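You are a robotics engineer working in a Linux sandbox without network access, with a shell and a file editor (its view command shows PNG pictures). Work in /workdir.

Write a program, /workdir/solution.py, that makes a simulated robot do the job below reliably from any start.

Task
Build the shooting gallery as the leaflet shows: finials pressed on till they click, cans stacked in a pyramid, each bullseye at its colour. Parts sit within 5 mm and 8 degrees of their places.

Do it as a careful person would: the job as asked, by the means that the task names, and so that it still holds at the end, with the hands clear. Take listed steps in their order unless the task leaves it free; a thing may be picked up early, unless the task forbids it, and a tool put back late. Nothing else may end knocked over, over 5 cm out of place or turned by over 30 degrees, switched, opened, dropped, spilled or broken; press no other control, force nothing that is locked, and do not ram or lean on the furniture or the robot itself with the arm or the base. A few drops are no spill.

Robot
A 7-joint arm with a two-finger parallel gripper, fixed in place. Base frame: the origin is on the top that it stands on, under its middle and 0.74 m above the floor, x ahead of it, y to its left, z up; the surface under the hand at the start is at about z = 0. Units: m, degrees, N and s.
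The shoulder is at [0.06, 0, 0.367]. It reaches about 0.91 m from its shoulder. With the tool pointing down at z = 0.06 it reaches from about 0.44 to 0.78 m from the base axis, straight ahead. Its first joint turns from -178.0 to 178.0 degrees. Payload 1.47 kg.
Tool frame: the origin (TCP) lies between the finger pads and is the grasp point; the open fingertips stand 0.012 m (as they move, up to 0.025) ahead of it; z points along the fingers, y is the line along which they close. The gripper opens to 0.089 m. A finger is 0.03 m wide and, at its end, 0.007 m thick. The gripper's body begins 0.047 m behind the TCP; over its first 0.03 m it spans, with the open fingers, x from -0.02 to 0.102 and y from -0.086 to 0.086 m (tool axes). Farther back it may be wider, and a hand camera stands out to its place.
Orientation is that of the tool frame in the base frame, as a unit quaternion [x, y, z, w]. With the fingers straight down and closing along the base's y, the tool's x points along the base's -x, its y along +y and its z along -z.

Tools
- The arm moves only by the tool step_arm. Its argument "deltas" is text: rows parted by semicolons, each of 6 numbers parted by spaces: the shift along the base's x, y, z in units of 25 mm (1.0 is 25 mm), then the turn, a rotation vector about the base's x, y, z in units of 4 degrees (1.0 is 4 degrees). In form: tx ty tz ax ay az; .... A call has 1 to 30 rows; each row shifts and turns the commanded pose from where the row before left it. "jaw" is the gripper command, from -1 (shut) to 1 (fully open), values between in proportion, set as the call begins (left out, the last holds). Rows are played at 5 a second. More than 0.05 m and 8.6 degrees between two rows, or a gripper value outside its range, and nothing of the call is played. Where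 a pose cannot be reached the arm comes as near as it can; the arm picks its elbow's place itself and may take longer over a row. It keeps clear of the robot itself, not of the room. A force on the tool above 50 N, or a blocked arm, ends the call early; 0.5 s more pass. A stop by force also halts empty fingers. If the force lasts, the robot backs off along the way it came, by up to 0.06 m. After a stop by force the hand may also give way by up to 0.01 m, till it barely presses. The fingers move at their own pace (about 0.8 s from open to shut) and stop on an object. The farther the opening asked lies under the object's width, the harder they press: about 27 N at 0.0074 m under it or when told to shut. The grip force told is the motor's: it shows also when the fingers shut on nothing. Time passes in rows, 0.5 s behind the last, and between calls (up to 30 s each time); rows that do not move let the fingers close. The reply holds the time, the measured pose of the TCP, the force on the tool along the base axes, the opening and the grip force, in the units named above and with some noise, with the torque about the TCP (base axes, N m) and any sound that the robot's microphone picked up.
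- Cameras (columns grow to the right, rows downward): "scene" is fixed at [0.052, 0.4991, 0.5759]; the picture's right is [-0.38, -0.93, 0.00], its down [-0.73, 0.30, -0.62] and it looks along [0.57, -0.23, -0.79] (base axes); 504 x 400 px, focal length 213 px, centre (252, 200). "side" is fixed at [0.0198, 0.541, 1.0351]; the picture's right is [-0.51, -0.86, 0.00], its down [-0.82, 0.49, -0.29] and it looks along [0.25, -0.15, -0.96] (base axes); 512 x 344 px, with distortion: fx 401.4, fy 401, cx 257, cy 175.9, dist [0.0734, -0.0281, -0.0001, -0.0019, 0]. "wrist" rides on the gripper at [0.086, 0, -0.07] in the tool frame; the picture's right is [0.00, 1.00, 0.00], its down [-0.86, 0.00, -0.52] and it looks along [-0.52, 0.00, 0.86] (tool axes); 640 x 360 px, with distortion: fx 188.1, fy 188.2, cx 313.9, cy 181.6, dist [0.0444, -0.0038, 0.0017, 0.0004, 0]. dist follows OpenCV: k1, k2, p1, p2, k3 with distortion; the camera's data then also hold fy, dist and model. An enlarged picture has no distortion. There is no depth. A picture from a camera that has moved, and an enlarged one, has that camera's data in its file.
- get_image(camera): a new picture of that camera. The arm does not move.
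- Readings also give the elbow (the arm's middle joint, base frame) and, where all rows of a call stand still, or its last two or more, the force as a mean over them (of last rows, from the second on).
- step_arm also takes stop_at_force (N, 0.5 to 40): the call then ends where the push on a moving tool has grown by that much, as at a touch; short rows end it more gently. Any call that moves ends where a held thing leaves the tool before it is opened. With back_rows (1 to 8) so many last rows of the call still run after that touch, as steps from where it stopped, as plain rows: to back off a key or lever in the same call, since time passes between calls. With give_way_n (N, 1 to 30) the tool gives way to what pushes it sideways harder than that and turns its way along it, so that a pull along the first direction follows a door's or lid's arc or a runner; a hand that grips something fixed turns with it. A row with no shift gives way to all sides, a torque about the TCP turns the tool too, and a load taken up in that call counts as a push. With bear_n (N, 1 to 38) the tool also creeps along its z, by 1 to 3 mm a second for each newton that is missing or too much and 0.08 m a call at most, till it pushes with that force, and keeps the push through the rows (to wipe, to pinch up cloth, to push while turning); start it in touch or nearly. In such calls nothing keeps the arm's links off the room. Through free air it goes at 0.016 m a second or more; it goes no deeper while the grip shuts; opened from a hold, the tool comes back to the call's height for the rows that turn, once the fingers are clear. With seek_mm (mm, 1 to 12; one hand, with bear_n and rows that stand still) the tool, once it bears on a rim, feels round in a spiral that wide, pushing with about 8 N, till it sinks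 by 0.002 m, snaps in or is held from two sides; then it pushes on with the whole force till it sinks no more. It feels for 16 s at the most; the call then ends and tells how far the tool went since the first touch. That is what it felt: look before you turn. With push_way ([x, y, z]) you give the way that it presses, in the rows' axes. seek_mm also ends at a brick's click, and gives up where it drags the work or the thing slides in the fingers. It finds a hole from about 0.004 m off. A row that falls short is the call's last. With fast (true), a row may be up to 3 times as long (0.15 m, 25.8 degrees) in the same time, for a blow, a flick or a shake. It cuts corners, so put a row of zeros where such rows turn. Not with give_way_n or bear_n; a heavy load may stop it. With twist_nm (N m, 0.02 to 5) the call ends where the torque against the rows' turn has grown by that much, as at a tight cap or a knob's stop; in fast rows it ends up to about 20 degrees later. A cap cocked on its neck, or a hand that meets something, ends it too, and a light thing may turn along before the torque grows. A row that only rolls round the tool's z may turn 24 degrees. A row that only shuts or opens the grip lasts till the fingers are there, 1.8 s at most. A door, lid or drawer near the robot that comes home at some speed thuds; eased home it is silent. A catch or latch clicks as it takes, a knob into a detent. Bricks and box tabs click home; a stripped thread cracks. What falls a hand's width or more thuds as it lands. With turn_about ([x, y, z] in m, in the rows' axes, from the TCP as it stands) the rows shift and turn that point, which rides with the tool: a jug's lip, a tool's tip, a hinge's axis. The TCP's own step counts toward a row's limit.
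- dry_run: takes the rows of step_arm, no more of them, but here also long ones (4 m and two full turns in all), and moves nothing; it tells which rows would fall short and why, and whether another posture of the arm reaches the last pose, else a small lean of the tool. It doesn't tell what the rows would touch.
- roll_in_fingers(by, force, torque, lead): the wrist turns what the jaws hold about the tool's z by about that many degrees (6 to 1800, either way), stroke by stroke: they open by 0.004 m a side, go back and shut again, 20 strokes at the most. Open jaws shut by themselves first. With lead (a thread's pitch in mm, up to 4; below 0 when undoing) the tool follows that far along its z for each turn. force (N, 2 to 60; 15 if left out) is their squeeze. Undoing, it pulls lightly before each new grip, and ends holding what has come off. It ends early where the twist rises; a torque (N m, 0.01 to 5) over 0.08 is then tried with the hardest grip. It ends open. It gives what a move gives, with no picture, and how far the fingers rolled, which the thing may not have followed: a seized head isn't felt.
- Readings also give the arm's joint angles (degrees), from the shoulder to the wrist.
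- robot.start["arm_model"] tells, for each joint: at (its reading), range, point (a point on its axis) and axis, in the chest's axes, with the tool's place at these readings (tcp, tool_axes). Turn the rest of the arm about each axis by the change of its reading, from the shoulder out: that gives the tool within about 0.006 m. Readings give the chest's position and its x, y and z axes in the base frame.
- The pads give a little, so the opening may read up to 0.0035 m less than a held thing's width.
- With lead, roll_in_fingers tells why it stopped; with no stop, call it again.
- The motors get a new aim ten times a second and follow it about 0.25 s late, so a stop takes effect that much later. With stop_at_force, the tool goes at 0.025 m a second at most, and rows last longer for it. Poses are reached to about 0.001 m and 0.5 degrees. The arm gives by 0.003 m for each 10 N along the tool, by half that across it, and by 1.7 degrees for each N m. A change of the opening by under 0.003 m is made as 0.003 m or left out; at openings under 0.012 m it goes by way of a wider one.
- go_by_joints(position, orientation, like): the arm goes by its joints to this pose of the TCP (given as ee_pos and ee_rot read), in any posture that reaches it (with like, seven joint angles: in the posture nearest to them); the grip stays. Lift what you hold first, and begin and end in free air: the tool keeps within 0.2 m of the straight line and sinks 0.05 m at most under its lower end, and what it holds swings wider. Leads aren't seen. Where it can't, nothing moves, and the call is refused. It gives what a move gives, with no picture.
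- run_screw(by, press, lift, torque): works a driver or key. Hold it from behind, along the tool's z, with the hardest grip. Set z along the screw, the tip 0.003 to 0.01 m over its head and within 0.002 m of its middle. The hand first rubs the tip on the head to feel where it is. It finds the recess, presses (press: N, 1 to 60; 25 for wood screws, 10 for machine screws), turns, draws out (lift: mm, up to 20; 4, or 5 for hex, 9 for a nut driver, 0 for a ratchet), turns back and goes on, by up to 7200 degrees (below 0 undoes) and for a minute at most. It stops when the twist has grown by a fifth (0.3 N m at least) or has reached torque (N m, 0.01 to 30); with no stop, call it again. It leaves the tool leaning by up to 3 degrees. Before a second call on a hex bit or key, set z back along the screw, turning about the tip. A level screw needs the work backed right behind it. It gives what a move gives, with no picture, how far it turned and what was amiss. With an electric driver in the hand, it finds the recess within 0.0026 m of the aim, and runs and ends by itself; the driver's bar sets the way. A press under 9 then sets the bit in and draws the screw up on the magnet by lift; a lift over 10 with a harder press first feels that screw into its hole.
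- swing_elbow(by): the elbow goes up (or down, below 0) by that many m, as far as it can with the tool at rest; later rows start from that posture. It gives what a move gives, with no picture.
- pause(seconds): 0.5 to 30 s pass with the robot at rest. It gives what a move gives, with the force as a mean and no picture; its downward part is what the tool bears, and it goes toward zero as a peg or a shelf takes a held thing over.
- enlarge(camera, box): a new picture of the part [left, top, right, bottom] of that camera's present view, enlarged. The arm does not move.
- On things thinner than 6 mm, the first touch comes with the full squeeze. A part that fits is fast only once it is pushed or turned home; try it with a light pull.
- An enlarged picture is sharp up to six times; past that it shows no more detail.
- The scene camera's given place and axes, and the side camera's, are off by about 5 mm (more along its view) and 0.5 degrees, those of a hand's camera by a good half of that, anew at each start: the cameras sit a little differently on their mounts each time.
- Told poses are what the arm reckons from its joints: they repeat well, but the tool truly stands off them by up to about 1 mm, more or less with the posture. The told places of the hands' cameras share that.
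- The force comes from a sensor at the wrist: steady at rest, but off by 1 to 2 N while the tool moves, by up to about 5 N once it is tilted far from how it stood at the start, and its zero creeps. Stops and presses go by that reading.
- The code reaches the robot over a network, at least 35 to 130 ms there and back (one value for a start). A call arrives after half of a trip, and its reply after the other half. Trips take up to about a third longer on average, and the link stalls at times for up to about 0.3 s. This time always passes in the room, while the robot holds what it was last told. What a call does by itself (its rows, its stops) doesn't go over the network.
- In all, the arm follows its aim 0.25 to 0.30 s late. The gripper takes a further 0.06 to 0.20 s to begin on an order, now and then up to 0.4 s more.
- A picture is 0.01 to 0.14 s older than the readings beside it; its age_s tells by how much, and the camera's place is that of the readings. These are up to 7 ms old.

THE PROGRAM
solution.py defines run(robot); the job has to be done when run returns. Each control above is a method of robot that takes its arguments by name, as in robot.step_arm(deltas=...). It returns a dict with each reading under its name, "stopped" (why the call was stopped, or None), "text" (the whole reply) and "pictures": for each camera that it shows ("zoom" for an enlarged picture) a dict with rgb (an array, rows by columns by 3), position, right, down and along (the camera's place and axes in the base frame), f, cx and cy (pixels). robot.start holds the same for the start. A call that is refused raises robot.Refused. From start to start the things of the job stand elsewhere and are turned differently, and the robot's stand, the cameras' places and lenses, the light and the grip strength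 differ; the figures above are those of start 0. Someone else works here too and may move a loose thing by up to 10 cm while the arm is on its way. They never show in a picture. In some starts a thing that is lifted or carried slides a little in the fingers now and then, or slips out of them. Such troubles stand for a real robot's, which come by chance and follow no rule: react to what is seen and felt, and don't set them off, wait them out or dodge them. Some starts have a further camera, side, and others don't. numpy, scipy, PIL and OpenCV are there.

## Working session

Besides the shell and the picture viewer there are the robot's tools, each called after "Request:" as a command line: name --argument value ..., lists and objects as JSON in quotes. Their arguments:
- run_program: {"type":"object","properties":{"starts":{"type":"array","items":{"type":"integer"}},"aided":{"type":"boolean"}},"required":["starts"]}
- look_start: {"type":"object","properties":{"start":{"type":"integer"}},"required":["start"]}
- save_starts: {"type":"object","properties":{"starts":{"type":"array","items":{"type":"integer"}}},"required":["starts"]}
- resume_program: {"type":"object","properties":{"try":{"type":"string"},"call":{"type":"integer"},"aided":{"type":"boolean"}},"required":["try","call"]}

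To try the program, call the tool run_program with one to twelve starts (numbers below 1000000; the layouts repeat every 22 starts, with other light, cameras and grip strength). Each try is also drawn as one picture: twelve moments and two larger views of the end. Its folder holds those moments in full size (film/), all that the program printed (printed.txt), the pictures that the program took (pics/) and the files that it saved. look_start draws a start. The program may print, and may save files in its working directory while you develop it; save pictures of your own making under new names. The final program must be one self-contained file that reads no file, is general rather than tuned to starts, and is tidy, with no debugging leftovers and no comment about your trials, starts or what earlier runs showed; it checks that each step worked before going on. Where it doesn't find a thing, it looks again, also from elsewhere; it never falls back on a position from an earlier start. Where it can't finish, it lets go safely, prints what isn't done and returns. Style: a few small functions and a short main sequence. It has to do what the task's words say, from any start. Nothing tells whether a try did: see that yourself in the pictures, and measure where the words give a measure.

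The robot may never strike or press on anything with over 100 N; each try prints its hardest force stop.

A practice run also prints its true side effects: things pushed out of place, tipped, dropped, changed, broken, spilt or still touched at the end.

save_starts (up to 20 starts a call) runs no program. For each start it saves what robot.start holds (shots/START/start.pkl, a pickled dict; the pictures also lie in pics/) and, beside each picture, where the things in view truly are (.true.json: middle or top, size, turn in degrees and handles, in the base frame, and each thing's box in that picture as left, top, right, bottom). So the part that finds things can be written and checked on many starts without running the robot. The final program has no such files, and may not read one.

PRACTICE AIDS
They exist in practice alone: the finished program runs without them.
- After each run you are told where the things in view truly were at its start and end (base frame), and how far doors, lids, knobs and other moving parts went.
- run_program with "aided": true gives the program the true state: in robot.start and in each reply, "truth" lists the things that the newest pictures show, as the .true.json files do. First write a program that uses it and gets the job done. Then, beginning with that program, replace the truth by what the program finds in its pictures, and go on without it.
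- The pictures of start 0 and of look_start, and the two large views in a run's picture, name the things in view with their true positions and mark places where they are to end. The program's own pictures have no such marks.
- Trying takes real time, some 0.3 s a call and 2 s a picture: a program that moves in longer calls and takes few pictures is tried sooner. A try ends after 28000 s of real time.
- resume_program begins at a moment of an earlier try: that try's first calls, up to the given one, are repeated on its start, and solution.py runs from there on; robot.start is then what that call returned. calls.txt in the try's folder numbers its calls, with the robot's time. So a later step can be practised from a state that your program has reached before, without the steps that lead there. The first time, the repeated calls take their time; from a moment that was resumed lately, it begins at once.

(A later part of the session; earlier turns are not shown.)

Request:
run_program --starts '[4,8,5,9,13]'

```text
start 4: the program ran to its end; ended at 683 s after 347 calls; force stops 0; side effects: none; picture: runs/014_start4/film.png
truly, at the start (base frame, m): grooved post middle [0.605, -0.373, 0.086], turned -180.0 degrees; grooved post middle [0.185, -0.373, 0.086], turned 0.0 degrees; green back slat middle [0.395, -0.36, 0.029], turned 180.0 degrees; teal back slat middle [0.73, -0.263, 0.029], turned -90.0 degrees; blue back slat middle [0.395, -0.4, 0.029], turned 180.0 degrees; red roof beam middle [0.06, -0.263, 0.017], turned -90.0 degrees; yellow bullseye middle [0.67, -0.173, 0.043], turned 180.0 degrees; red bullseye middle [0.598, -0.273, 0.043], turned 180.0 degrees; blue bullseye middle [0.67, -0.273, 0.043], turned 180.0 degrees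; green bullseye middle [0.598, -0.173, 0.043], turned 180.0 degrees; orange toy can middle [0.18, -0.318, 0.025], turned 58.0 degrees; orange toy can middle [0.121, -0.348, 0.025], turned -93.0 degrees; orange toy can middle [0.192, -0.228, 0.025], turned 180.0 degrees; orange toy can middle [0.126, -0.228, 0.025], turned 180.0 degrees; orange toy can middle [0.192, -0.158, 0.025], turned 180.0 degrees; orange toy can middle [0.126, -0.158, 0.025], turned 180.0 degrees
truly, at the end (base frame, m): grooved post middle [0.516, -0.292, 0.089], turned -180.0 degrees; grooved post middle [0.275, -0.292, 0.089], turned 0.0 degrees; green back slat middle [0.395, -0.293, 0.047], turned -180.0 degrees; teal back slat middle [0.395, -0.293, 0.083], turned 0.0 degrees; blue back slat middle [0.397, -0.293, 0.119], turned -180.0 degrees; red roof beam middle [0.395, -0.292, 0.145], turned 0.0 degrees; yellow bullseye middle [0.67, -0.173, 0.043], turned 180.0 degrees; red bullseye middle [0.598, -0.273, 0.043], turned 180.0 degrees; blue bullseye middle [0.67, -0.273, 0.043], turned 180.0 degrees; green bullseye middle [0.598, -0.173, 0.043], turned 180.0 degrees; orange toy can middle [0.18, -0.318, 0.025], turned 58.0 degrees; orange toy can middle [0.121, -0.348, 0.025], turned -94.0 degrees; orange toy can middle [0.192, -0.228, 0.025], turned 180.0 degrees; orange toy can middle [0.126, -0.228, 0.025], turned 180.0 degrees; orange toy can middle [0.192, -0.158, 0.025], turned 180.0 degrees; orange toy can middle [0.126, -0.158, 0.025], turned 180.0 degrees
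[224] Trouble with the white finial: there is no way to grip it
[256] Trouble with the white finial: there is no way to grip it
[285] Trouble with the white finial: there is no way to grip it
[316] Trouble with the white finial: there is no way to grip it
[346] Trouble with the white finial: there is no way to grip it
[347] Not done: white finial, orange can, orange can, orange can, orange can, orange can, orange can, yellow bullseye, red bullseye, blue bullseye, green bullseye
calls 347 pictures 121 real s 489

start 8: the program ran to its end; ended at 1023 s after 541 calls; force stops 0; side effects: none; picture: runs/014_start8/film.png
truly, at the start (base frame, m): grooved post middle [0.727, 0.129, 0.086], turned -135.0 degrees; grooved post middle [0.43, -0.168, 0.086], turned 45.0 degrees; green back slat middle [0.569, -0.011, 0.029], turned -135.0 degrees; teal back slat middle [0.738, 0.295, 0.029], turned -45.0 degrees; blue back slat middle [0.597, -0.039, 0.029], turned -135.0 degrees; red roof beam middle [0.264, -0.179, 0.017], turned -45.0 degrees; yellow bullseye middle [0.632, 0.316, 0.043], turned -135.0 degrees; red bullseye middle [0.651, 0.194, 0.043], turned -135.0 degrees; blue bullseye middle [0.702, 0.245, 0.043], turned -135.0 degrees; green bullseye middle [0.581, 0.265, 0.043], turned -135.0 degrees; orange toy can middle [0.455, -0.115, 0.025], turned 148.0 degrees; orange toy can middle [0.354, -0.106, 0.025], turned -58.0 degrees; orange toy can middle [0.325, -0.031, 0.025], turned 42.0 degrees; orange toy can middle [0.301, -0.132, 0.025], turned -131.0 degrees; orange toy can middle [0.283, -0.011, 0.025], turned -135.0 degrees; orange toy can middle [0.236, -0.058, 0.025], turned -135.0 degrees
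truly, at the end (base frame, m): grooved post middle [0.606, 0.122, 0.089], turned -135.0 degrees; grooved post middle [0.436, -0.048, 0.089], turned 45.0 degrees; green back slat middle [0.522, 0.037, 0.047], turned -135.0 degrees; teal back slat middle [0.521, 0.037, 0.083], turned 45.0 degrees; blue back slat middle [0.521, 0.036, 0.119], turned -135.0 degrees; red roof beam middle [0.522, 0.037, 0.145], turned 45.0 degrees; yellow bullseye middle [0.51, 0.175, 0.046], turned -134.0 degrees; red bullseye middle [0.467, 0.133, 0.046], turned -135.0 degrees; blue bullseye middle [0.425, 0.091, 0.046], turned -135.0 degrees; green bullseye middle [0.383, 0.048, 0.046], turned -134.0 degrees; orange toy can middle [0.481, 0.076, 0.061], turned -23.0 degrees; orange toy can middle [0.471, 0.066, 0.089], turned -48.0 degrees; orange toy can middle [0.461, 0.055, 0.061], turned 102.0 degrees; orange toy can middle [0.492, 0.087, 0.089], turned -21.0 degrees; orange toy can middle [0.502, 0.096, 0.061], turned -125.0 degrees; orange toy can middle [0.482, 0.076, 0.117], turned -165.0 degrees
[541] The shooting gallery is built.
calls 541 pictures 106 real s 547

start 5: the program ran to its end; ended at 286 s after 124 calls; force stops 0; side effects: none; picture: runs/014_start5/film.png
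truly, at the start (base frame, m): grooved post middle [0.366, 0.232, 0.086], turned -45.0 degrees; grooved post middle [0.663, -0.065, 0.086], turned 135.0 degrees; green back slat middle [0.506, 0.074, 0.029], turned -45.0 degrees; teal back slat middle [0.2, 0.243, 0.029], turned 45.0 degrees; blue back slat middle [0.534, 0.103, 0.029], turned -45.0 degrees; red roof beam middle [0.674, -0.231, 0.017], turned 45.0 degrees; yellow bullseye middle [0.179, 0.136, 0.043], turned -45.0 degrees; red bullseye middle [0.301, 0.156, 0.043], turned -45.0 degrees; blue bullseye middle [0.25, 0.207, 0.043], turned -45.0 degrees; green bullseye middle [0.23, 0.086, 0.043], turned -45.0 degrees; orange toy can middle [0.605, -0.113, 0.025], turned -45.0 degrees; orange toy can middle [0.68, -0.163, 0.025], turned -4.0 degrees; orange toy can middle [0.556, -0.163, 0.025], turned -45.0 degrees; orange toy can middle [0.618, -0.209, 0.025], turned 122.0 degrees; orange toy can middle [0.506, -0.212, 0.025], turned -45.0 degrees; orange toy can middle [0.553, -0.259, 0.025], turned -45.0 degrees
truly, at the end (base frame, m): grooved post middle [0.366, 0.232, 0.086], turned -45.0 degrees; grooved post middle [0.663, -0.065, 0.086], turned 135.0 degrees; green back slat middle [0.506, 0.074, 0.029], turned -45.0 degrees; teal back slat middle [0.2, 0.243, 0.029], turned 45.0 degrees; blue back slat middle [0.534, 0.103, 0.029], turned -45.0 degrees; red roof beam middle [0.674, -0.231, 0.017], turned 45.0 degrees; yellow bullseye middle [0.179, 0.136, 0.043], turned -45.0 degrees; red bullseye middle [0.301, 0.156, 0.043], turned -45.0 degrees; blue bullseye middle [0.25, 0.207, 0.043], turned -45.0 degrees; green bullseye middle [0.23, 0.086, 0.043], turned -45.0 degrees; orange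 toy can middle [0.605, -0.113, 0.025], turned -45.0 degrees; orange toy can middle [0.68, -0.163, 0.025], turned -4.0 degrees; orange toy can middle [0.556, -0.163, 0.025], turned -45.0 degrees; orange toy can middle [0.618, -0.209, 0.025], turned 122.0 degrees; orange toy can middle [0.506, -0.212, 0.025], turned -45.0 degrees; orange toy can middle [0.553, -0.259, 0.025], turned -45.0 degrees
[41] Trouble with the wood post: there is no free way for the hand
[73] Trouble with the wood post: there is no free way for the hand
[98] Trouble with the wood post: there is no free way for the hand
[123] Trouble with the wood post: there is no free way for the hand
[124] Not done: wood post, wood post, green slat, teal slat, blue slat, red beam, white finial, white finial, orange can, orange can, orange can, orange can, orange can, orange can, yellow bullseye, red bullseye, blue bullseye, green bullseye
calls 124 pictures 75 real s 253

start 9: the program ran to its end; ended at 1081 s after 540 calls; force stops 0; side effects: none; picture: runs/014_start9/film.png
truly, at the start (base frame, m): grooved post middle [0.366, 0.232, 0.086], turned -45.0 degrees; grooved post middle [0.663, -0.065, 0.086], turned 135.0 degrees; green back slat middle [0.506, 0.074, 0.029], turned -45.0 degrees; teal back slat middle [0.2, 0.243, 0.029], turned 45.0 degrees; blue back slat middle [0.534, 0.103, 0.029], turned -45.0 degrees; red roof beam middle [0.674, -0.231, 0.017], turned 45.0 degrees; yellow bullseye middle [0.179, 0.136, 0.043], turned -45.0 degrees; red bullseye middle [0.301, 0.156, 0.043], turned -45.0 degrees; blue bullseye middle [0.25, 0.207, 0.043], turned -45.0 degrees; green bullseye middle [0.23, 0.086, 0.043], turned -45.0 degrees; orange toy can middle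 [0.615, -0.117, 0.025], turned -101.0 degrees; orange toy can middle [0.65, -0.175, 0.025], turned -82.0 degrees; orange toy can middle [0.556, -0.163, 0.025], turned -45.0 degrees; orange toy can middle [0.602, -0.209, 0.025], turned -45.0 degrees; orange toy can middle [0.506, -0.212, 0.025], turned -45.0 degrees; orange toy can middle [0.553, -0.259, 0.025], turned -45.0 degrees
truly, at the end (base frame, m): grooved post middle [0.373, 0.112, 0.089], turned -45.0 degrees; grooved post middle [0.543, -0.059, 0.089], turned 135.0 degrees; green back slat middle [0.457, 0.028, 0.047], turned -45.0 degrees; teal back slat middle [0.459, 0.026, 0.083], turned -45.0 degrees; blue back slat middle [0.457, 0.027, 0.119], turned -45.0 degrees; red roof beam middle [0.458, 0.027, 0.145], turned -45.0 degrees; yellow bullseye middle [0.319, 0.015, 0.046], turned -45.0 degrees; red bullseye middle [0.361, -0.027, 0.046], turned -44.0 degrees; blue bullseye middle [0.404, -0.069, 0.046], turned 135.0 degrees; green bullseye middle [0.446, -0.113, 0.046], turned -45.0 degrees; orange toy can middle [0.437, -0.033, 0.061], turned -102.0 degrees; orange toy can middle [0.417, -0.013, 0.117], turned -21.0 degrees; orange toy can middle [0.397, 0.007, 0.061], turned 15.0 degrees; orange toy can middle [0.408, -0.003, 0.089], turned 25.0 degrees; orange toy can middle [0.418, -0.012, 0.061], turned -65.0 degrees; orange toy can middle [0.428, -0.023, 0.089], turned -25.0 degrees
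[238] Trouble with the white finial: the arm was stopped in row 6: the arm was blocked (forearm on something outside)
[540] The shooting gallery is built.
calls 540 pictures 122 real s 595

start 13: the program ran to its end; ended at 621 s after 308 calls; force stops 0; side effects: none; picture: runs/014_start13/film.png
truly, at the start (base frame, m): grooved post middle [0.555, -0.423, 0.086], turned -180.0 degrees; grooved post middle [0.135, -0.423, 0.086], turned 0.0 degrees; green back slat middle [0.345, -0.41, 0.029], turned -180.0 degrees; teal back slat middle [0.68, -0.313, 0.029], turned -90.0 degrees; blue back slat middle [0.345, -0.45, 0.029], turned -180.0 degrees; red roof beam middle [0.01, -0.313, 0.017], turned -90.0 degrees; yellow bullseye middle [0.62, -0.223, 0.043], turned -180.0 degrees; red bullseye middle [0.548, -0.323, 0.043], turned -180.0 degrees; blue bullseye middle [0.62, -0.323, 0.043], turned -180.0 degrees; green bullseye middle [0.548, -0.223, 0.043], turned -180.0 degrees; orange toy can middle [0.142, -0.348, 0.025], turned -180.0 degrees; orange toy can middle [0.056, -0.323, 0.025], turned -67.0 degrees; orange toy can middle [0.156, -0.253, 0.025], turned -54.0 degrees; orange toy can middle [0.076, -0.278, 0.025], turned -180.0 degrees; orange toy can middle [0.142, -0.208, 0.025], turned -180.0 degrees; orange toy can middle [0.076, -0.208, 0.025], turned -180.0 degrees
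truly, at the end (base frame, m): grooved post middle [0.465, -0.342, 0.089], turned 180.0 degrees; grooved post middle [0.225, -0.341, 0.089], turned 0.0 degrees; green back slat middle [0.345, -0.341, 0.047], turned 180.0 degrees; teal back slat middle [0.345, -0.342, 0.083], turned 0.0 degrees; blue back slat middle [0.346, -0.342, 0.119], turned 180.0 degrees; red roof beam middle [0.01, -0.313, 0.017], turned -90.0 degrees; yellow bullseye middle [0.62, -0.223, 0.043], turned 180.0 degrees; red bullseye middle [0.548, -0.323, 0.043], turned 180.0 degrees; blue bullseye middle [0.62, -0.323, 0.043], turned 180.0 degrees; green bullseye middle [0.548, -0.223, 0.043], turned 180.0 degrees; orange toy can middle [0.142, -0.348, 0.025], turned 180.0 degrees; orange toy can middle [0.056, -0.323, 0.025], turned -67.0 degrees; orange toy can middle [0.156, -0.253, 0.025], turned -54.0 degrees; orange toy can middle [0.076, -0.278, 0.025], turned 180.0 degrees; orange toy can middle [0.142, -0.208, 0.025], turned 180.0 degrees; orange toy can middle [0.076, -0.208, 0.025], turned 180.0 degrees
[163] Trouble with the red beam: the fingers did not get round it
[199] Trouble with the red beam: the fingers did not get round it
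[235] Trouble with the red beam: the fingers did not get round it
[271] Trouble with the red beam: the fingers did not get round it
[307] Trouble with the red beam: the fingers did not get round it
[308] Not done: red beam, white finial, white finial, orange can, orange can, orange can, orange can, orange can, orange can, yellow bullseye, red bullseye, blue bullseye, green bullseye
calls 308 pictures 121 real s 425
```

```bash
cd /workdir; echo 4; sed -n '/plan beam/,/\[257\]/p' runs/014_start4/log.txt | grep -v "travel 0 0 1.0\|find \(can\|bulls\)" | cut -c1-200; echo 5;  sed -n '/find beam/,/Trouble/p' runs/014_start5/log.txt | head -32| cut -c1-160; echo 13; sed -n '/plan beam/,/\[165\]/p' runs/014_start13/log.txt | cut -c1-200; echo 9; sed -n '/plan finial/,/\[240\]/p' runs/014_start9/log.txt | head -40 | cut -c1-200
```

```text
4
[164] plan beam red rest 0 cost 4.7 grip [ 80.   -0.    5.  -15.7   0.  179.3] pick [335. -57.   6.] yaw 89 tilt 10 roll -3 244 seat
[170] sight beam [-0.37  1.04 -0.49  0.    0.    0.14] 0.73 []
[176] closed 27.9 [-0.52 -0.63 -0.08] [0.7, 1.0, 1.0] [0.06, 0.13, 0.03] 24.2
[177] lifted 27.9 [1.0, 0.7, -0.3] [-0.06, 0.15, 0.04]
[177] travel 55 0 0.99 14.2 [ 79.51  54.   187.01]
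[181] in hand [-0.32 -0.15  1.63 -0.08  1.07  0.14] [0.67, 0.79, 0.82]
[185] lined up [-0.24  0.84  0.68  0.05 -0.07 -0.06]
[186] lowered [-0.48 -0.32  1.19  0.16  0.4  -0.05] [0.3, 0.0, 1.2] [-0.01, 0.06, 0.01] 27.9 True
[192] sight beam [-0.36  0.13 -0.92  0.09  0.22  0.08] 0.95 []
[192] RESULT beam red [-0.36  0.13 -0.92  0.09  0.22  0.08]
[192] plan finial white rest 1 cost 4.5 grip [ -3.6   0.6   3.4 -51.2   4.5 162.5] pick [-350.  246.    3.] yaw 105 tilt 55 roll 0 711 [ -60.   -175.     -4.02]
[193]   ! dry_run {'would fall short': 'row 8 (row 8: the arm is stretched; short by 0.012 m and 0.0 degrees; '}
[193] plan finial white rest 1 cost 4.6 grip [ -2.8   0.5   3.6 -58.3   5.1 160.2] pick [-350.  246.    2.] yaw 105 tilt 50 roll 0 715 [ -60.   -175.     -3.13]
[194]   ! dry_run {'would fall short': 'row 8 (row 8: the arm is stretched; short by 0.023 m and 0.0 degrees; '}
[194] plan finial white rest 0 cost 0.8 grip [ -5.2   3.    7.  -19.6   5.3 148.9] pick [257. 175.   7.] yaw 70 tilt 15 roll 0 490 seat
[199] sight finial [ 0.09  0.38  0.22  0.   -0.   -0.  ] 0.97 [np.float64(0.3), np.float64(0.75)]
[205] closed 20.5 [0.32 0.14 0.72] [1.4, 0.8, 0.3] [-0.12, 0.22, 0.06] 23.8
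[206] lifted 20.5 [1.2, 1.0, 0.4] [-0.15, 0.19, 0.05]
[208] in hand [ 0.05 -0.06 -0.38  0.02 -0.01 -0.  ] [0.77, 0.78, 0.78]
[208] site [-0.72  0.09 -0.05] 0.95
[209] lined up [ 0.05 -0.11  0.03  0.36  0.15  0.12]
[210] lowered [-0.44  0.01  1.23  0.02 -0.23  0.1 ] [0.2, 0.6, 2.0] [-0.09, 0.01, 0.04] 20.5 True
[215]   ! step_arm {'heard': 'snap'}
[215] pressed 16 [-3.12  0.    0.12 -0.04  0.72  0.11] [-0.9, 0.5, 14.7] 0.0 snap
[220] sight finial [-0.18 -0.23  0.15 -0.45 -0.2  -0.  ] 0.89 []
[220] RESULT finial white [-0.91 -0.14  0.1  -0.45 -0.2  -0.  ]
[220] plan finial white rest 1 cost 5.7 grip [  2.4   2.8   3.4 -15.3  32.7  48.4] pick [-350.  246.    3.] yaw 105 tilt 55 roll 0 711 seat
[221]   ! dry_run {'would fall short': 'row 8 (row 8: the arm is stretched; short by 0.021 m and 0.0 degrees; '}
[221] plan finial white rest 1 cost 4.6 grip [ -2.8   0.5   3.6 -58.3   5.1 160.2] pick [-350.  246.    2.] yaw 105 tilt 50 roll 0 715 [ -60.   -175.     -3.13]
[222]   ! dry_run {'would fall short': 'row 8 (row 8: the arm is stretched; short by 0.034 m and 0.0 degrees; '}
[222] plan finial white rest 1 cost 5.3 grip [ -2.3   0.   -0.  -61.6  -0.  169.1] pick [-351.  250.    2.] yaw 105 tilt 50 roll 0 718 [-230.  -175.    -0.5]
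[223]   ! dry_run {'would fall short': 'row 8 (row 8: the arm is stretched; short by 0.034 m and 1.0 degrees; '}
[223] plan finial white rest 1 cost 5.8 grip [ -6.2   0.   -3.3 -61.6  -0.  169.1] pick [-351.  253.    6.] yaw 105 tilt 50 roll 0 719 [-230.  -175.    -0.5]
[224]   ! dry_run {'would fall short': 'row 7, 8 (row 7: the arm is stretched; short by 0.004 m and 1.0 degree'}
[224] Trouble with the white finial: there is no way to grip it
[250] find finial white 1.00 rest 1 [-348.  239.  -11.    0.    0.  -75.] 1:1.00 1:0.74 1:0.70 rivals 2
[250] plan finial white rest 1 cost 5.6 grip [  2.4   2.8   3.4 -15.3  32.7  48.4] pick [-350.  246.    3.] yaw 105 tilt 55 roll 0 710 seat
[251]   ! dry_run {'would fall short': 'row 3 (row 3: the arm is stretched; short by 0.022 m and 0.0 degrees; '}
[251] plan finial white rest 1 cost 4.5 grip [ -2.8   0.5   3.6 -58.3   5.1 160.2] pick [-350.  246.    2.] yaw 105 tilt 50 roll 0 714 [ -60.   -175.     -3.13]
[252]   ! dry_run {'would fall short': 'row 3 (row 3: the arm is stretched; short by 0.036 m and 0.0 degrees; '}
[252] plan finial white rest 1 cost 5.1 grip [ -1.9   0.3   4.  -65.3   5.7 157.7] pick [-349.  245.    1.] yaw 105 tilt 45 roll 0 720 [ -60.   -175.     -2.58]
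[253]   ! dry_run {'would fall short': 'row 2, 3 (row 2: the arm is stretched; short by 0.006 m and 0.0 degree'}
[253] plan finial white rest 1 cost 5.2 grip [ -2.3   0.   -0.  -61.6  -0.  169.1] pick [-350.  249.    2.] yaw 105 tilt 50 roll 0 716 [-230.  -175.    -0.5]
[254]   ! dry_run {'would fall short': 'row 2, 3 (row 2: the arm is stretched; short by 0.003 m and 0.0 degree'}
[254] plan finial white rest 1 cost 5.3 grip [ -3.9   0.   -5.9 -61.6  -0.  169.1] pick [-352.  255.    3.] yaw 105 tilt 50 roll 0 720 [-230.  -175.    -0.5]
[255]   ! dry_run {'would fall short': 'row 2, 3 (row 2: the arm is stretched; short by 0.008 m and 0.0 degree'}
[255] plan finial white rest 1 cost 5.7 grip [ -6.2   0.   -3.3 -61.6  -0.  169.1] pick [-351.  252.    6.] yaw 105 tilt 50 roll 0 717 [-230.  -175.    -0.5]
[256]   ! dry_run {'would fall short': 'row 2, 3 (row 2: the arm is stretched; short by 0.005 m and 0.0 degree'}
[256] Trouble with the white finial: there is no way to grip it
5
[41] find beam red 0.88 rest 0 [335.  24.  -0.   0.  -0.  90.]  rivals 0
[41] find slat blue 0.94 rest 0 [ -0. 162.  -0.   0.   0.  -0.]  rivals 0
[41] find slat green 0.86 rest 0 [ -0. 122.  -0.   0.   0.  -0.]  rivals 0
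[41] find slat teal 0.76 rest 0 [-335.   23.    1.    0.    0.   90.]  rivals 0
[41] find post wood 0.82 rest 0 [-210.  135.    0.    0.    0.   -0.] 0:0.81 0:0.81 0:0.50 rivals 0
[41] find post wood 0.82 rest 0 [210. 135.  -0.  -0.  -0. 180.] 0:0.82 0:0.82 0:0.70 rivals 1
[41] find bullseye blue 0.60 rest 0 [-275.   35.    0.    0.    0.    0.]  rivals 0
[41] find bullseye green 0.74 rest 0 [-203.  -65.    0.   -0.    0.   -1.]  rivals 0
[41] find bullseye red 0.66 rest 0 [-203.   35.    0.    0.   -0.    0.]  rivals 0
[41] travel 55 255 -92.15 -92.1 [-501.56 -123.1   211.32]
[41] Trouble with the wood post: there is no free way for the hand
[66] find beam red 0.88 rest 0 [335.  24.  -0.   0.   0.  90.]  rivals 0
[66] find slat blue 0.91 rest 0 [ -0. 162.  -0.   0.   0.  -0.]  rivals 0
[66] find slat green 0.87 rest 0 [ -0. 122.  -0.   0.   0.  -0.]  rivals 0
[66] find slat teal 0.75 rest 0 [-335.   23.    0.   -0.    0.   90.]  rivals 0
[66] find post wood 0.81 rest 0 [-210.  135.   -0.    0.   -0.   -0.] 0:0.81 0:0.80 0:0.51 rivals 0
[66] find post wood 0.85 rest 0 [210. 135.  -0.  -0.  -0. 180.] 0:0.85 0:0.73 0:0.52 rivals 1
[66] travel 0 0 1.0 30 [-412.28   36.19  211.32]
[69] travel 0 0 1.0 30 [-144.33   57.08  211.32]
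[71] travel 0 0 1.0 30 [-275.6    87.94  211.32]
[73] inspect bullseye blue -275 34 0:0.77 0:0.77
[73] find bullseye blue 0.77 rest 0 [-275.   35.   -0.    0.   -0.   -0.] 0:0.77 rivals 0
[73] find bullseye green 0.77 rest 0 [-203.  -65.    0.    0.    0.   -1.]  rivals 0
[73] find bullseye red 0.63 rest 0 [-203.   35.    1.   -0.    0.    0.]  rivals 0
[73] travel 55 255 -91.63 -91.6 [-502.06 -127.61  211.32]
[73] Trouble with the wood post: there is no free way for the hand
[98] find beam red 0.88 rest 0 [335.  24.  -0.   0.   0.  90.]  rivals 0
[98] find slat blue 0.93 rest 0 [  1. 162.  -0.   0.  -0.  -0.]  rivals 0
[98] find slat green 0.86 rest 0 [ -1. 122.  -0.   0.   0.  -0.]  rivals 0
[98] find slat teal 0.73 rest 0 [-335.   21.    1.    0.    0.   90.]  rivals 0
[98] find post wood 0.81 rest 0 [-210.  135.   -0.   -0.    0.   -0.] 0:0.81 0:0.81 0:0.70 rivals 1
[98] find post wood 0.84 rest 0 [210. 135.   0.  -0.  -0. 180.] 0:0.84 0:0.84 0:0.72 rivals 1
13
[152] plan beam red rest 0 cost 2.4 grip [ 70.   -0.    2.3   0.    0.  180. ] pick [336. -46.   2.] yaw 90 tilt 0 roll 0 260 seat
[154] travel 0 0 1.0 13.0 [335.78 -46.24  37.  ]
[156]   ! step_arm {'out of reach, approached as far as the arm can': "row 23 (row 23: the arm would meet the robot's body; short by 0.027 m "}
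[158] sight beam [-0.95  1.03  0.12  0.    0.   -0.  ] 0.95 []
[160]   ! step_arm {'out of reach, approached as far as the arm can': "row 2 (row 2: the arm would meet the robot's body; short by 0.005 m an"}
[161]   ! step_arm {'out of reach, approached as far as the arm can': "row 1 (row 1: the arm would meet the robot's body; short by 0.035 m an"}
[162]   ! step_arm {'out of reach, approached as far as the arm can': "row 1 (row 1: the arm would meet the robot's body; short by 0.034 m an"}
[163]   ! step_arm {'out of reach, approached as far as the arm can': "row 1 (row 1: the arm would meet the robot's body; short by 0.035 m an"}
[163] Trouble with the red beam: the fingers did not get round it
[164] travel 0 0 1.0 30 [-270.    -61.03  211.32]
[168] travel 0 0 1.0 30 [-270.    118.97  211.32]
[171] travel 0 0 1.0 30 [-90.   118.97 211.32]
[174] travel 0 0 1.0 30 [-90.   -61.03 211.32]
[177] travel 0 0 1.0 30 [ 86.55 -58.65 211.32]
[180] travel 0 0 1.0 30 [ 90.   118.97 211.32]
[183] travel 0 0 1.0 30 [270.   118.97 211.32]
[186] travel 0 0 1.0 30 [258.37  44.13 211.32]
[189] find beam red 0.91 rest 0 [336.  24.  -0.   0.  -0.  90.]  rivals 0
[189] find bullseye blue 0.66 rest 0 [-275.   35.    1.   -0.    0.   -1.]  rivals 0
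[189] find bullseye green 0.86 rest 0 [-203.  -65.    0.    0.    0.   -1.] 2:0.36 2:0.35 rivals 0
[189] find bullseye red 0.79 rest 0 [-203.   35.    0.   -0.   -0.   -0.]  rivals 0
[189] find bullseye yellow 0.78 rest 0 [-275.  -65.    0.   -0.    0.   -1.] 2:0.43 2:0.38 rivals 0
[189] find can orange 0.95 rest 0 [289.  35.   1.  -0.  -0.   0.] 1:0.33 1:0.32 1:0.29 rivals 0
[189] find can orange 0.93 rest 0 [203.  60.   0.  -0.  -0.   0.] 1:0.28 1:0.26 1:0.24 rivals 0
[189] find can orange 0.96 rest 0 [269. -10.   0.  -0.  -0.   0.] 1:0.32 1:0.29 1:0.28 rivals 0
[189] find can orange 0.92 rest 0 [189. -35.   0.  -0.  -0.   0.] 1:0.29 1:0.28 1:0.28 rivals 0
[189] find can orange 0.89 rest 0 [203. -80.   0.  -0.  -0.  -0.] 1:0.32 1:0.29 1:0.28 rivals 0
[189] find can orange 0.92 rest 0 [269. -80.   0.  -0.  -0.  -0.] 1:0.33 1:0.32 1:0.32 rivals 0
[189] find finial white 0.91 rest 0 [283. 113.   0.  -0.  -0.   0.] 1:0.66 1:0.64 1:0.64 rivals 3
[189] find finial white 0.83 rest 1 [-350.  212.  -11.    0.   -0. -170.]  rivals 0
[189] plan beam red rest 0 cost 2.3 grip [ 70.   -0.    2.3   0.    0.  180. ] pick [336. -46.   2.] yaw 90 tilt 0 roll 0 260 seat
[191] travel 0 0 1.0 13.1 [335.84 -46.16  37.2 ]
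[192]   ! step_arm {'out of reach, approached as far as the arm can': "row 13 (row 13: the arm would meet the robot's body; short by 0.028 m "}
[194] sight beam [-0.86  0.91  0.11  0.   -0.    0.02] 0.95 []
[196]   ! step_arm {'out of reach, approached as far as the arm can': "row 2 (row 2: the arm would meet the robot's body; short by 0.004 m an"}
[197]   ! step_arm {'out of reach, approached as far as the arm can': "row 1 (row 1: the arm would meet the robot's body; short by 0.035 m an"}
[198]   ! step_arm {'out of reach, approached as far as the arm can': "row 1 (row 1: the arm would meet the robot's body; short by 0.035 m an"}
[199]   ! step_arm {'out of reach, approached as far as the arm can': "row 1 (row 1: the arm would meet the robot's body; short by 0.034 m an"}
[199] Trouble with the red beam: the fingers did not get round it
[200] travel 0 0 1.0 30 [-270.    -61.03  211.32]
[204] travel 0 0 1.0 30 [-270.    118.97  211.32]
[207] travel 0 0 1.0 30 [-90.   118.97 211.32]
[210] travel 0 0 1.0 30 [-90.   -61.03 211.32]
[213] travel 0 0 1.0 30 [ 86.55 -58.65 211.32]
[216] travel 0 0 1.0 30 [ 90.   118.97 211.32]
[219] travel 0 0 1.0 30 [270.   118.97 211.32]
[222] travel 0 0 1.0 30 [258.37  44.13 211.32]
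[225] find beam red 0.91 rest 0 [336.  24.  -0.   0.  -0.  90.]  rivals 0
[225] find bullseye blue 0.70 rest 0 [-275.   35.    0.    0.   -0.   -0.]  rivals 0
[225] find bullseye green 0.80 rest 0 [-203.  -65.    0.   -0.   -0.   -0.] 2:0.37 rivals 0
[225] find bullseye red 0.76 rest 0 [-203.   35.    0.   -0.    0.    0.]  rivals 0
[225] find bullseye yellow 0.77 rest 0 [-275.  -65.    0.    0.   -0.   -1.] 2:0.37 2:0.31 rivals 0
[225] find can orange 0.93 rest 0 [289.  35.   1.  -0.  -0.   0.] 1:0.35 1:0.30 1:0.30 rivals 0
[225] find can orange 0.93 rest 0 [203.  60.   0.  -0.  -0.   0.] 1:0.27 1:0.26 1:0.26 rivals 0
[225] find can orange 0.95 rest 0 [269. -10.   0.  -0.  -0.   0.] 1:0.33 1:0.29 1:0.28 rivals 0
[225] find can orange 0.92 rest 0 [189. -35.   1.  -0.  -0.  -0.] 1:0.28 1:0.27 1:0.27 rivals 0
[225] find can orange 0.92 rest 0 [203. -80.   1.  -0.  -0.  -0.] 1:0.31 1:0.30 1:0.30 rivals 0
[225] find can orange 0.94 rest 0 [269. -80.   0.  -0.  -0.  -0.] 1:0.32 1:0.32 1:0.30 rivals 0
[225] find finial white 0.93 rest 0 [283. 113.   0.  -0.   0.  -0.] 1:0.75 1:0.73 1:0.66 rivals 2
[225] find finial white 0.83 rest 1 [-349.  213.  -11.    0.    0.    6.] 1:0.83 1:0.78 1:0.78 rivals 6
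[225] plan beam red rest 0 cost 2.3 grip [ 70.   -0.    2.3   0.    0.  180. ] pick [336. -46.   2.] yaw 90 tilt 0 roll 0 260 seat
[227] travel 0 0 1.0 13.0 [335.9  -46.44  37.06]
[228]   ! step_arm {'out of reach, approached as far as the arm can': "row 13 (row 13: the arm would meet the robot's body; short by 0.029 m "}
[230] sight beam [-0.73  1.26  0.14 -0.   -0.    0.  ] 0.95 []
[232]   ! step_arm {'out of reach, approached as far as the arm can': "row 2 (row 2: the arm would meet the robot's body; short by 0.004 m an"}
[233]   ! step_arm {'out of reach, approached as far as the arm can': "row 1 (row 1: the arm would meet the robot's body; short by 0.036 m an"}
[234]   ! step_arm {'out of reach, approached as far as the arm can': "row 1 (row 1: the arm would meet the robot's body; short by 0.035 m an"}
[235]   ! step_arm {'out of reach, approached as far as the arm can': "row 1 (row 1: the arm would meet the robot's body; short by 0.035 m an"}
[235] Trouble with the red beam: the fingers did not get round it
[236] travel 0 0 1.0 30 [-270.    -61.03  211.32]
[240] travel 0 0 1.0 30 [-270.    118.97  211.32]
[243] travel 0 0 1.0 30 [-90.   118.97 211.32]
[246] travel 0 0 1.0 30 [-90.   -61.03 211.32]
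[249] travel 0 0 1.0 30 [ 86.55 -58.65 211.32]
[252] travel 0 0 1.0 30 [ 90.   118.97 211.32]
[255] travel 0 0 1.0 30 [270.   118.97 211.32]
[258] travel 0 0 1.0 30 [258.37  44.13 211.32]
[261] find beam red 0.91 rest 0 [336.  24.  -0.   0.  -0.  90.]  rivals 0
[261] find bullseye blue 0.64 rest 0 [-275.   35.    0.   -0.    0.   -0.]  rivals 0
[261] find bullseye green 0.82 rest 0 [-203.  -65.    0.    0.    0.   -0.] 2:0.36 2:0.33 rivals 0
[261] find bullseye red 0.75 rest 0 [-203.   35.    0.   -0.   -0.    0.]  rivals 0
[261] find bullseye yellow 0.78 rest 0 [-275.  -65.    0.   -0.    0.   -1.] 2:0.36 2:0.30 rivals 0
[261] find can orange 0.93 rest 0 [289.  35.   1.  -0.  -0.   0.] 1:0.38 1:0.32 1:0.31 rivals 0
[261] find can orange 0.93 rest 0 [203.  60.   0.  -0.   0.   0.] 1:0.28 1:0.26 1:0.24 rivals 0
[261] find can orange 0.96 rest 0 [269. -10.   1.  -0.  -0.   0.] 1:0.33 1:0.28 1:0.28 rivals 0
[261] find can orange 0.93 rest 0 [189. -35.   1.  -0.  -0.  -0.] 1:0.30 1:0.28 1:0.24 rivals 0
[261] find can orange 0.89 rest 0 [203. -80.   1.  -0.  -0.   0.] 1:0.29 1:0.28 1:0.28 rivals 0
[261] find can orange 0.92 rest 0 [269. -80.   1.  -0.  -0.   0.] 1:0.31 1:0.31 1:0.31 rivals 0
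[261] find finial white 0.91 rest 0 [284. 113.   0.  -0.  -0.  -0.] 1:0.64 1:0.64 1:0.61 rivals 4
[261] find finial white 0.87 rest 1 [-350.  213.  -11.   -0.    0. -171.] 1:0.83 1:0.74 1:0.74 rivals 5
[261] plan beam red rest 0 cost 2.3 grip [ 70.   -0.    2.3   0.    0.  180. ] pick [336. -46.   2.] yaw 90 tilt 0 roll 0 260 seat
[263] travel 0 0 1.0 13.2 [335.57 -46.46  37.1 ]
[264]   ! step_arm {'out of reach, approached as far as the arm can': "row 12 (row 12: the arm would meet the robot's body; short by 0.006 m "}
[266] sight beam [-0.61  1.16  0.12  0.   -0.    0.06] 0.95 []
[268]   ! step_arm {'out of reach, approached as far as the arm can': "row 3 (row 3: the arm would meet the robot's body; short by 0.004 m an"}
[269]   ! step_arm {'out of reach, approached as far as the arm can': "row 1 (row 1: the arm would meet the robot's body; short by 0.036 m an"}
[270]   ! step_arm {'out of reach, approached as far as the arm can': "row 1 (row 1: the arm would meet the robot's body; short by 0.035 m an"}
[271]   ! step_arm {'out of reach, approached as far as the arm can': "row 1 (row 1: the arm would meet the robot's body; short by 0.035 m an"}
[271] Trouble with the red beam: the fingers did not get round it
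[272] travel 0 0 1.0 30 [-270.    -61.03  211.32]
[276] travel 0 0 1.0 30 [-270.    118.97  211.32]
[279] travel 0 0 1.0 30 [-90.   118.97 211.32]
[282] travel 0 0 1.0 30 [-90.   -61.03 211.32]
[285] travel 0 0 1.0 30 [ 86.55 -58.65 211.32]
[288] travel 0 0 1.0 30 [ 90.   118.97 211.32]
[291] travel 0 0 1.0 30 [270.   118.97 211.32]
[294] travel 0 0 1.0 30 [258.37  44.13 211.32]
[297] find beam red 0.92 rest 0 [336.  24.  -0.   0.  -0.  90.]  rivals 0
[297] find bullseye blue 0.66 rest 0 [-275.   35.    1.   -0.    0.   -1.]  rivals 0
[297] find bullseye green 0.84 rest 0 [-203.  -65.   -0.   -0.   -0.   -1.] 2:0.35 rivals 0
[297] find bullseye red 0.77 rest 0 [-203.   35.    0.   -0.    0.   -0.]  rivals 0
[297] find bullseye yellow 0.76 rest 0 [-275.  -65.    0.   -0.    0.   -1.] 2:0.42 2:0.33 rivals 0
[297] find can orange 0.93 rest 0 [289.  34.   0.  -0.  -0.   0.] 1:0.34 1:0.30 1:0.27 rivals 0
[297] find can orange 0.91 rest 0 [203.  60.   0.  -0.  -0.  -0.] 1:0.27 1:0.26 1:0.26 rivals 0
[297] find can orange 0.95 rest 0 [269. -11.   0.  -0.  -0.  -0.] 1:0.32 1:0.31 1:0.28 rivals 0
[297] find can orange 0.91 rest 0 [189. -35.   0.  -0.  -0.  -0.] 1:0.30 1:0.28 1:0.28 rivals 0
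[297] find can orange 0.89 rest 0 [203. -81.   0.  -0.  -0.  -0.] 1:0.31 1:0.30 1:0.27 rivals 0
[297] find can orange 0.92 rest 0 [269. -81.   0.  -0.  -0.  -0.] 1:0.35 1:0.34 1:0.32 rivals 0
[297] find finial white 0.93 rest 0 [284. 113.   0.  -0.   0.   0.] 1:0.68 1:0.68 1:0.68 rivals 5
[297] find finial white 0.83 rest 1 [-350.  212.  -11.   -0.   -0. -172.] 1:0.83 1:0.78 1:0.74 rivals 5
[297] plan beam red rest 0 cost 2.3 grip [ 70.   -0.    2.3   0.    0.  180. ] pick [336. -46.   2.] yaw 90 tilt 0 roll 0 260 seat
[299] travel 0 0 1.0 13.1 [335.84 -46.36  37.21]
[300]   ! step_arm {'out of reach, approached as far as the arm can': "row 12 (row 12: the arm would meet the robot's body; short by 0.007 m "}
[302] sight beam [-1.06  1.05  0.13 -0.    0.    0.06] 0.95 []
[304]   ! step_arm {'out of reach, approached as far as the arm can': "row 3 (row 3: the arm would meet the robot's body; short by 0.004 m an"}
[305]   ! step_arm {'out of reach, approached as far as the arm can': "row 1 (row 1: the arm would meet the robot's body; short by 0.036 m an"}
[306]   ! step_arm {'out of reach, approached as far as the arm can': "row 1 (row 1: the arm would meet the robot's body; short by 0.036 m an"}
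[307]   ! step_arm {'out of reach, approached as far as the arm can': "row 1 (row 1: the arm would meet the robot's body; short by 0.037 m an"}
[307] Trouble with the red beam: the fingers did not get round it
[308] Not done: red beam, white finial, white finial, orange can, orange can, orange can, orange can, orange can, orange can, yellow bullseye, red bullseye, blue bullseye, green bullseye
9
[184] plan finial white rest 0 cost 1.2 grip [ -3.9   4.6   5.7 -11.3   5.3 129.6] pick [251. 137.   6.] yaw 0 tilt 10 roll 0 683 seat
[186] travel 0 0 1.0 22.3 [250.86 136.8   40.66]
[188] sight finial [ 0.56  0.49  0.29  0.   -0.   -0.  ] 0.97 [np.float64(0.52), np.float64(0.76), np.float64(0.81), np.float64(0.6)]
[193] closed 20.7 [ 0.28  0.01 -0.3 ] [-0.6, -0.1, 0.1] [0.02, -0.1, -0.02] 26.6
[194] lifted 20.7 [-0.3, -0.1, -0.3] [0.04, -0.04, -0.02]
[194] travel 0 0 1.0 7.3 [-127.72   58.43  188.03]
[197] in hand [ 0.04 -0.01  0.21  0.05  0.04 -0.  ] [0.74, 0.75, 0.72]
[197] site [-0.12 -0.17 -0.01] 0.93
[199] lined up [ 0.21  0.15  0.27 -0.17 -0.43  0.07]
[200] lowered [-0.26  0.19  1.58  0.2  -0.11 -0.09] [-1.0, -0.1, 0.3] [0.01, -0.12, 0.02] 20.7 True
[203] travel 0 0 1.0 16.1 [-124.12   53.83  174.99]
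[205]   ! step_arm {'heard': 'snap'}
[205] pressed 16 [ 0.66  0.44  0.92  0.1  -0.06 -0.16] [-0.8, -0.6, -0.3] 0.0 snap
[206] travel 0 0 1.0 30 [  -0.   -101.91  250.25]
[210] sight finial [ 0.45  0.16  0.48 -0.37 -0.11  0.  ] 0.99 []
[210] RESULT finial white [ 0.32 -0.01  0.47 -0.37 -0.11  0.  ]
[210] plan finial white rest 1 cost 2.9 grip [  4.    0.   10.5  69.3 -69.3 -69.3] pick [-262.  237.   -4.] yaw -155 tilt 10 roll 0 473 [-270.   130.    10.5]
[212] travel 0 0 1.0 21.1 [-262.5   236.52   30.79]
[216] sight finial [-0.85  0.31 -0.04 -0.    0.    0.14] 0.95 [np.float64(0.45), np.float64(0.42)]
[222] closed 21.1 [-0.2   0.57 -0.47] [-0.4, -0.2, 0.0] [0.04, -0.04, 0.0] 25.8
[223] lifted 21.1 [-0.3, -0.5, -0.3] [0.07, -0.05, 0.0]
[223] travel 0 0 1.0 17.4 [-280.5   130.2    36.97]
[226] in hand [-0.1  -0.79 -0.56  4.86 -0.04  0.65] [0.82, 0.84, 0.97]
[227] lined up [ 0.28 -0.2   0.24 -0.08  0.   -0.  ]
[228] lowered [ 0.14  0.09 -0.46 -0.08  0.   -0.  ] [-0.8, -0.1, 0.2] [0.08, -0.09, 0.0] 21.1 True
[230] plan finial white rest 1 cost 3.2 grip [ -1.9  -0.3   4.    3.9 -44.9   9.5] pick [-274.  130.   12.] yaw 180 tilt 45 roll 0 453 [ 200.   -175.     -2.58]
[231]   ! dry_run {'would fall short': 'row 4 (row 4: joint 1, 2 at its end (1 is at the shoulder); short by 0'}
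[231] plan finial white rest 1 cost 3.3 grip [ -2.8  -0.5   3.6   3.5 -39.9   9.6] pick [-274.  130.   13.] yaw 180 tilt 50 roll 0 466 [ 200.   -175.     -3.13]
[232]   ! dry_run {'would fall short': 'row 4, 5, 6 (row 4: joint 1 at its end (1 is at the shoulder); short b'}
[232] plan finial white rest 1 cost 3.4 grip [ -0.9  -0.2   4.9   4.4 -49.9   9.4] pick [-275.  130.   11.] yaw 180 tilt 40 roll 0 441 [ 200.   -175.     -2.48]
[233] travel 0 0 1.0 18.0 [-274.85  130.     46.46]
[236] sight finial [-0.34  5.25 -0.13  0.    0.   -1.37] 1.0 []
[236] plan finial white rest 1 cost 3.2 grip [ -1.9  -0.3   4.    3.9 -44.9   9.5] pick [-274.  135.   12.] yaw 179 tilt 45 roll 0 462 [ 200.   -175.     -2.58]
[237] travel 0 0 1.0 17.8 [-274.38  135.35   47.33]
[238]   ! step_arm {'stopped': 'stopped in row 6: the arm was blocked (forearm on something outside); ', 'the forearm leant on something, up to 40 N': '', 'stops so far': '1'}
[238] Trouble with the white finial: the arm was stopped in row 6: the arm was blocked (forearm on something outside)
[239]   ! step_arm {'out of reach, approached as far as the arm can': 'row 4 (row 4: joint 1 at its end (1 is at the shoulder); short by 0.01', 'the forearm leant on something, up to 6 N': '', 'stops 
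[239] travel 0 0 1.0 30 [-282.25   87.51  211.32]
[240]   ! step_arm {'out of reach, approached as far as the arm can': 'row 4 (row 4: joint 1 at its end (1 is at the shoulder); short by 0.03', 'stops so far': '1'}
[264] plan finial white rest 1 cost 3.2 grip [ -1.9  -0.3   4.    3.9 -44.9   9.5] pick [-274.  135.   12.] yaw 178 tilt 45 roll 0 462 [ 200.   -175.     -2.58]
```

```bash
cd /workdir; grep -h -B3 "sought" runs/014_start{4,8,9,13}/log.txt | grep -v "site\|lined\|--" | cut -c1-330 | head -50
```

```text
[57] lowered [-1.52  0.48 13.96  0.09  0.21 -0.4 ] [0.4, -0.2, 0.8] [-0.06, 0.13, 0.01] 27.9 True
[58]   ! step_arm {'the tool went since the first touch': '[-0.0007, 0.0014, -0.0015]'}
[58] sought [-0.83  0.54 12.67  0.67  0.2   1.43] [0.2, -1.8, 8.5] [-0.14, 0.23, 0.03] 27.9 t: 127.5
[88] lowered [-0.94  0.89 13.22  0.21 -0.05  0.15] [0.7, -0.3, 0.3] [0.02, 0.09, 0.0] 23.9 True
[89]   ! step_arm {'the tool went since the first touch': '[0.0005, -0.0016, -0.0013]'}
[89] sought [-0.73  1.37 -1.47 -0.6  -0.21 -0.83] [-1.3, 2.0, 6.0] [0.2, 0.13, 0.1] 23.9 t: 199.4
[480] lowered [-0.35 -0.47 14.45 -0.52 -0.09  0.44] [-0.2, 0.5, -0.3] [-0.05, 0.02, 0.04] 6.0 True
[481]   ! step_arm {'stopped': 'stopped in row 5: it sank and bears again, or is held from two sides; ', 'the tool went since the first touch': '[-0.0033, 0.0003, -0.0002]'}
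[481] sought [-0.57 -0.99 -0.03  1.5   1.33 -0.26] [-0.2, 0.6, 0.1] [-0.14, -0.03, 0.06] 6.0 t: 929.1
[67] lowered [-0.81  1.31 12.93  0.2   0.04 -0.36] [-1.3, 0.2, 0.3] [0.05, -0.03, 0.0] 24.1 True
[68]   ! step_arm {'stopped': 'stopped in row 5: it sank and bears again, or is held from two sides; ', 'the tool went since the first touch': '[-0.0001, 0.0003, -0.013]'}
[68] sought [-1.38  1.81 -0.16  0.38  0.46  0.16] [-0.5, -0.2, 1.1] [0.05, -0.09, -0.02] 24.1 t: 143.1
[479]   ! step_arm {'stops so far': '1'}
[479] lowered [ 0.29 -0.16 14.38 -0.28  0.2   0.35] [-0.5, -0.5, -0.2] [0.08, -0.09, 0.03] 5.9 True
[480]   ! step_arm {'the tool went since the first touch': '[-0.0009, 0.0016, -0.0009]', 'stops so far': '1'}
[480] sought [ 0.38 -0.71 -1.35 -0.79 -1.48  0.79] [0.8, -3.7, 7.2] [-0.07, -0.28, 0.04] 5.9 t: 969.8
```

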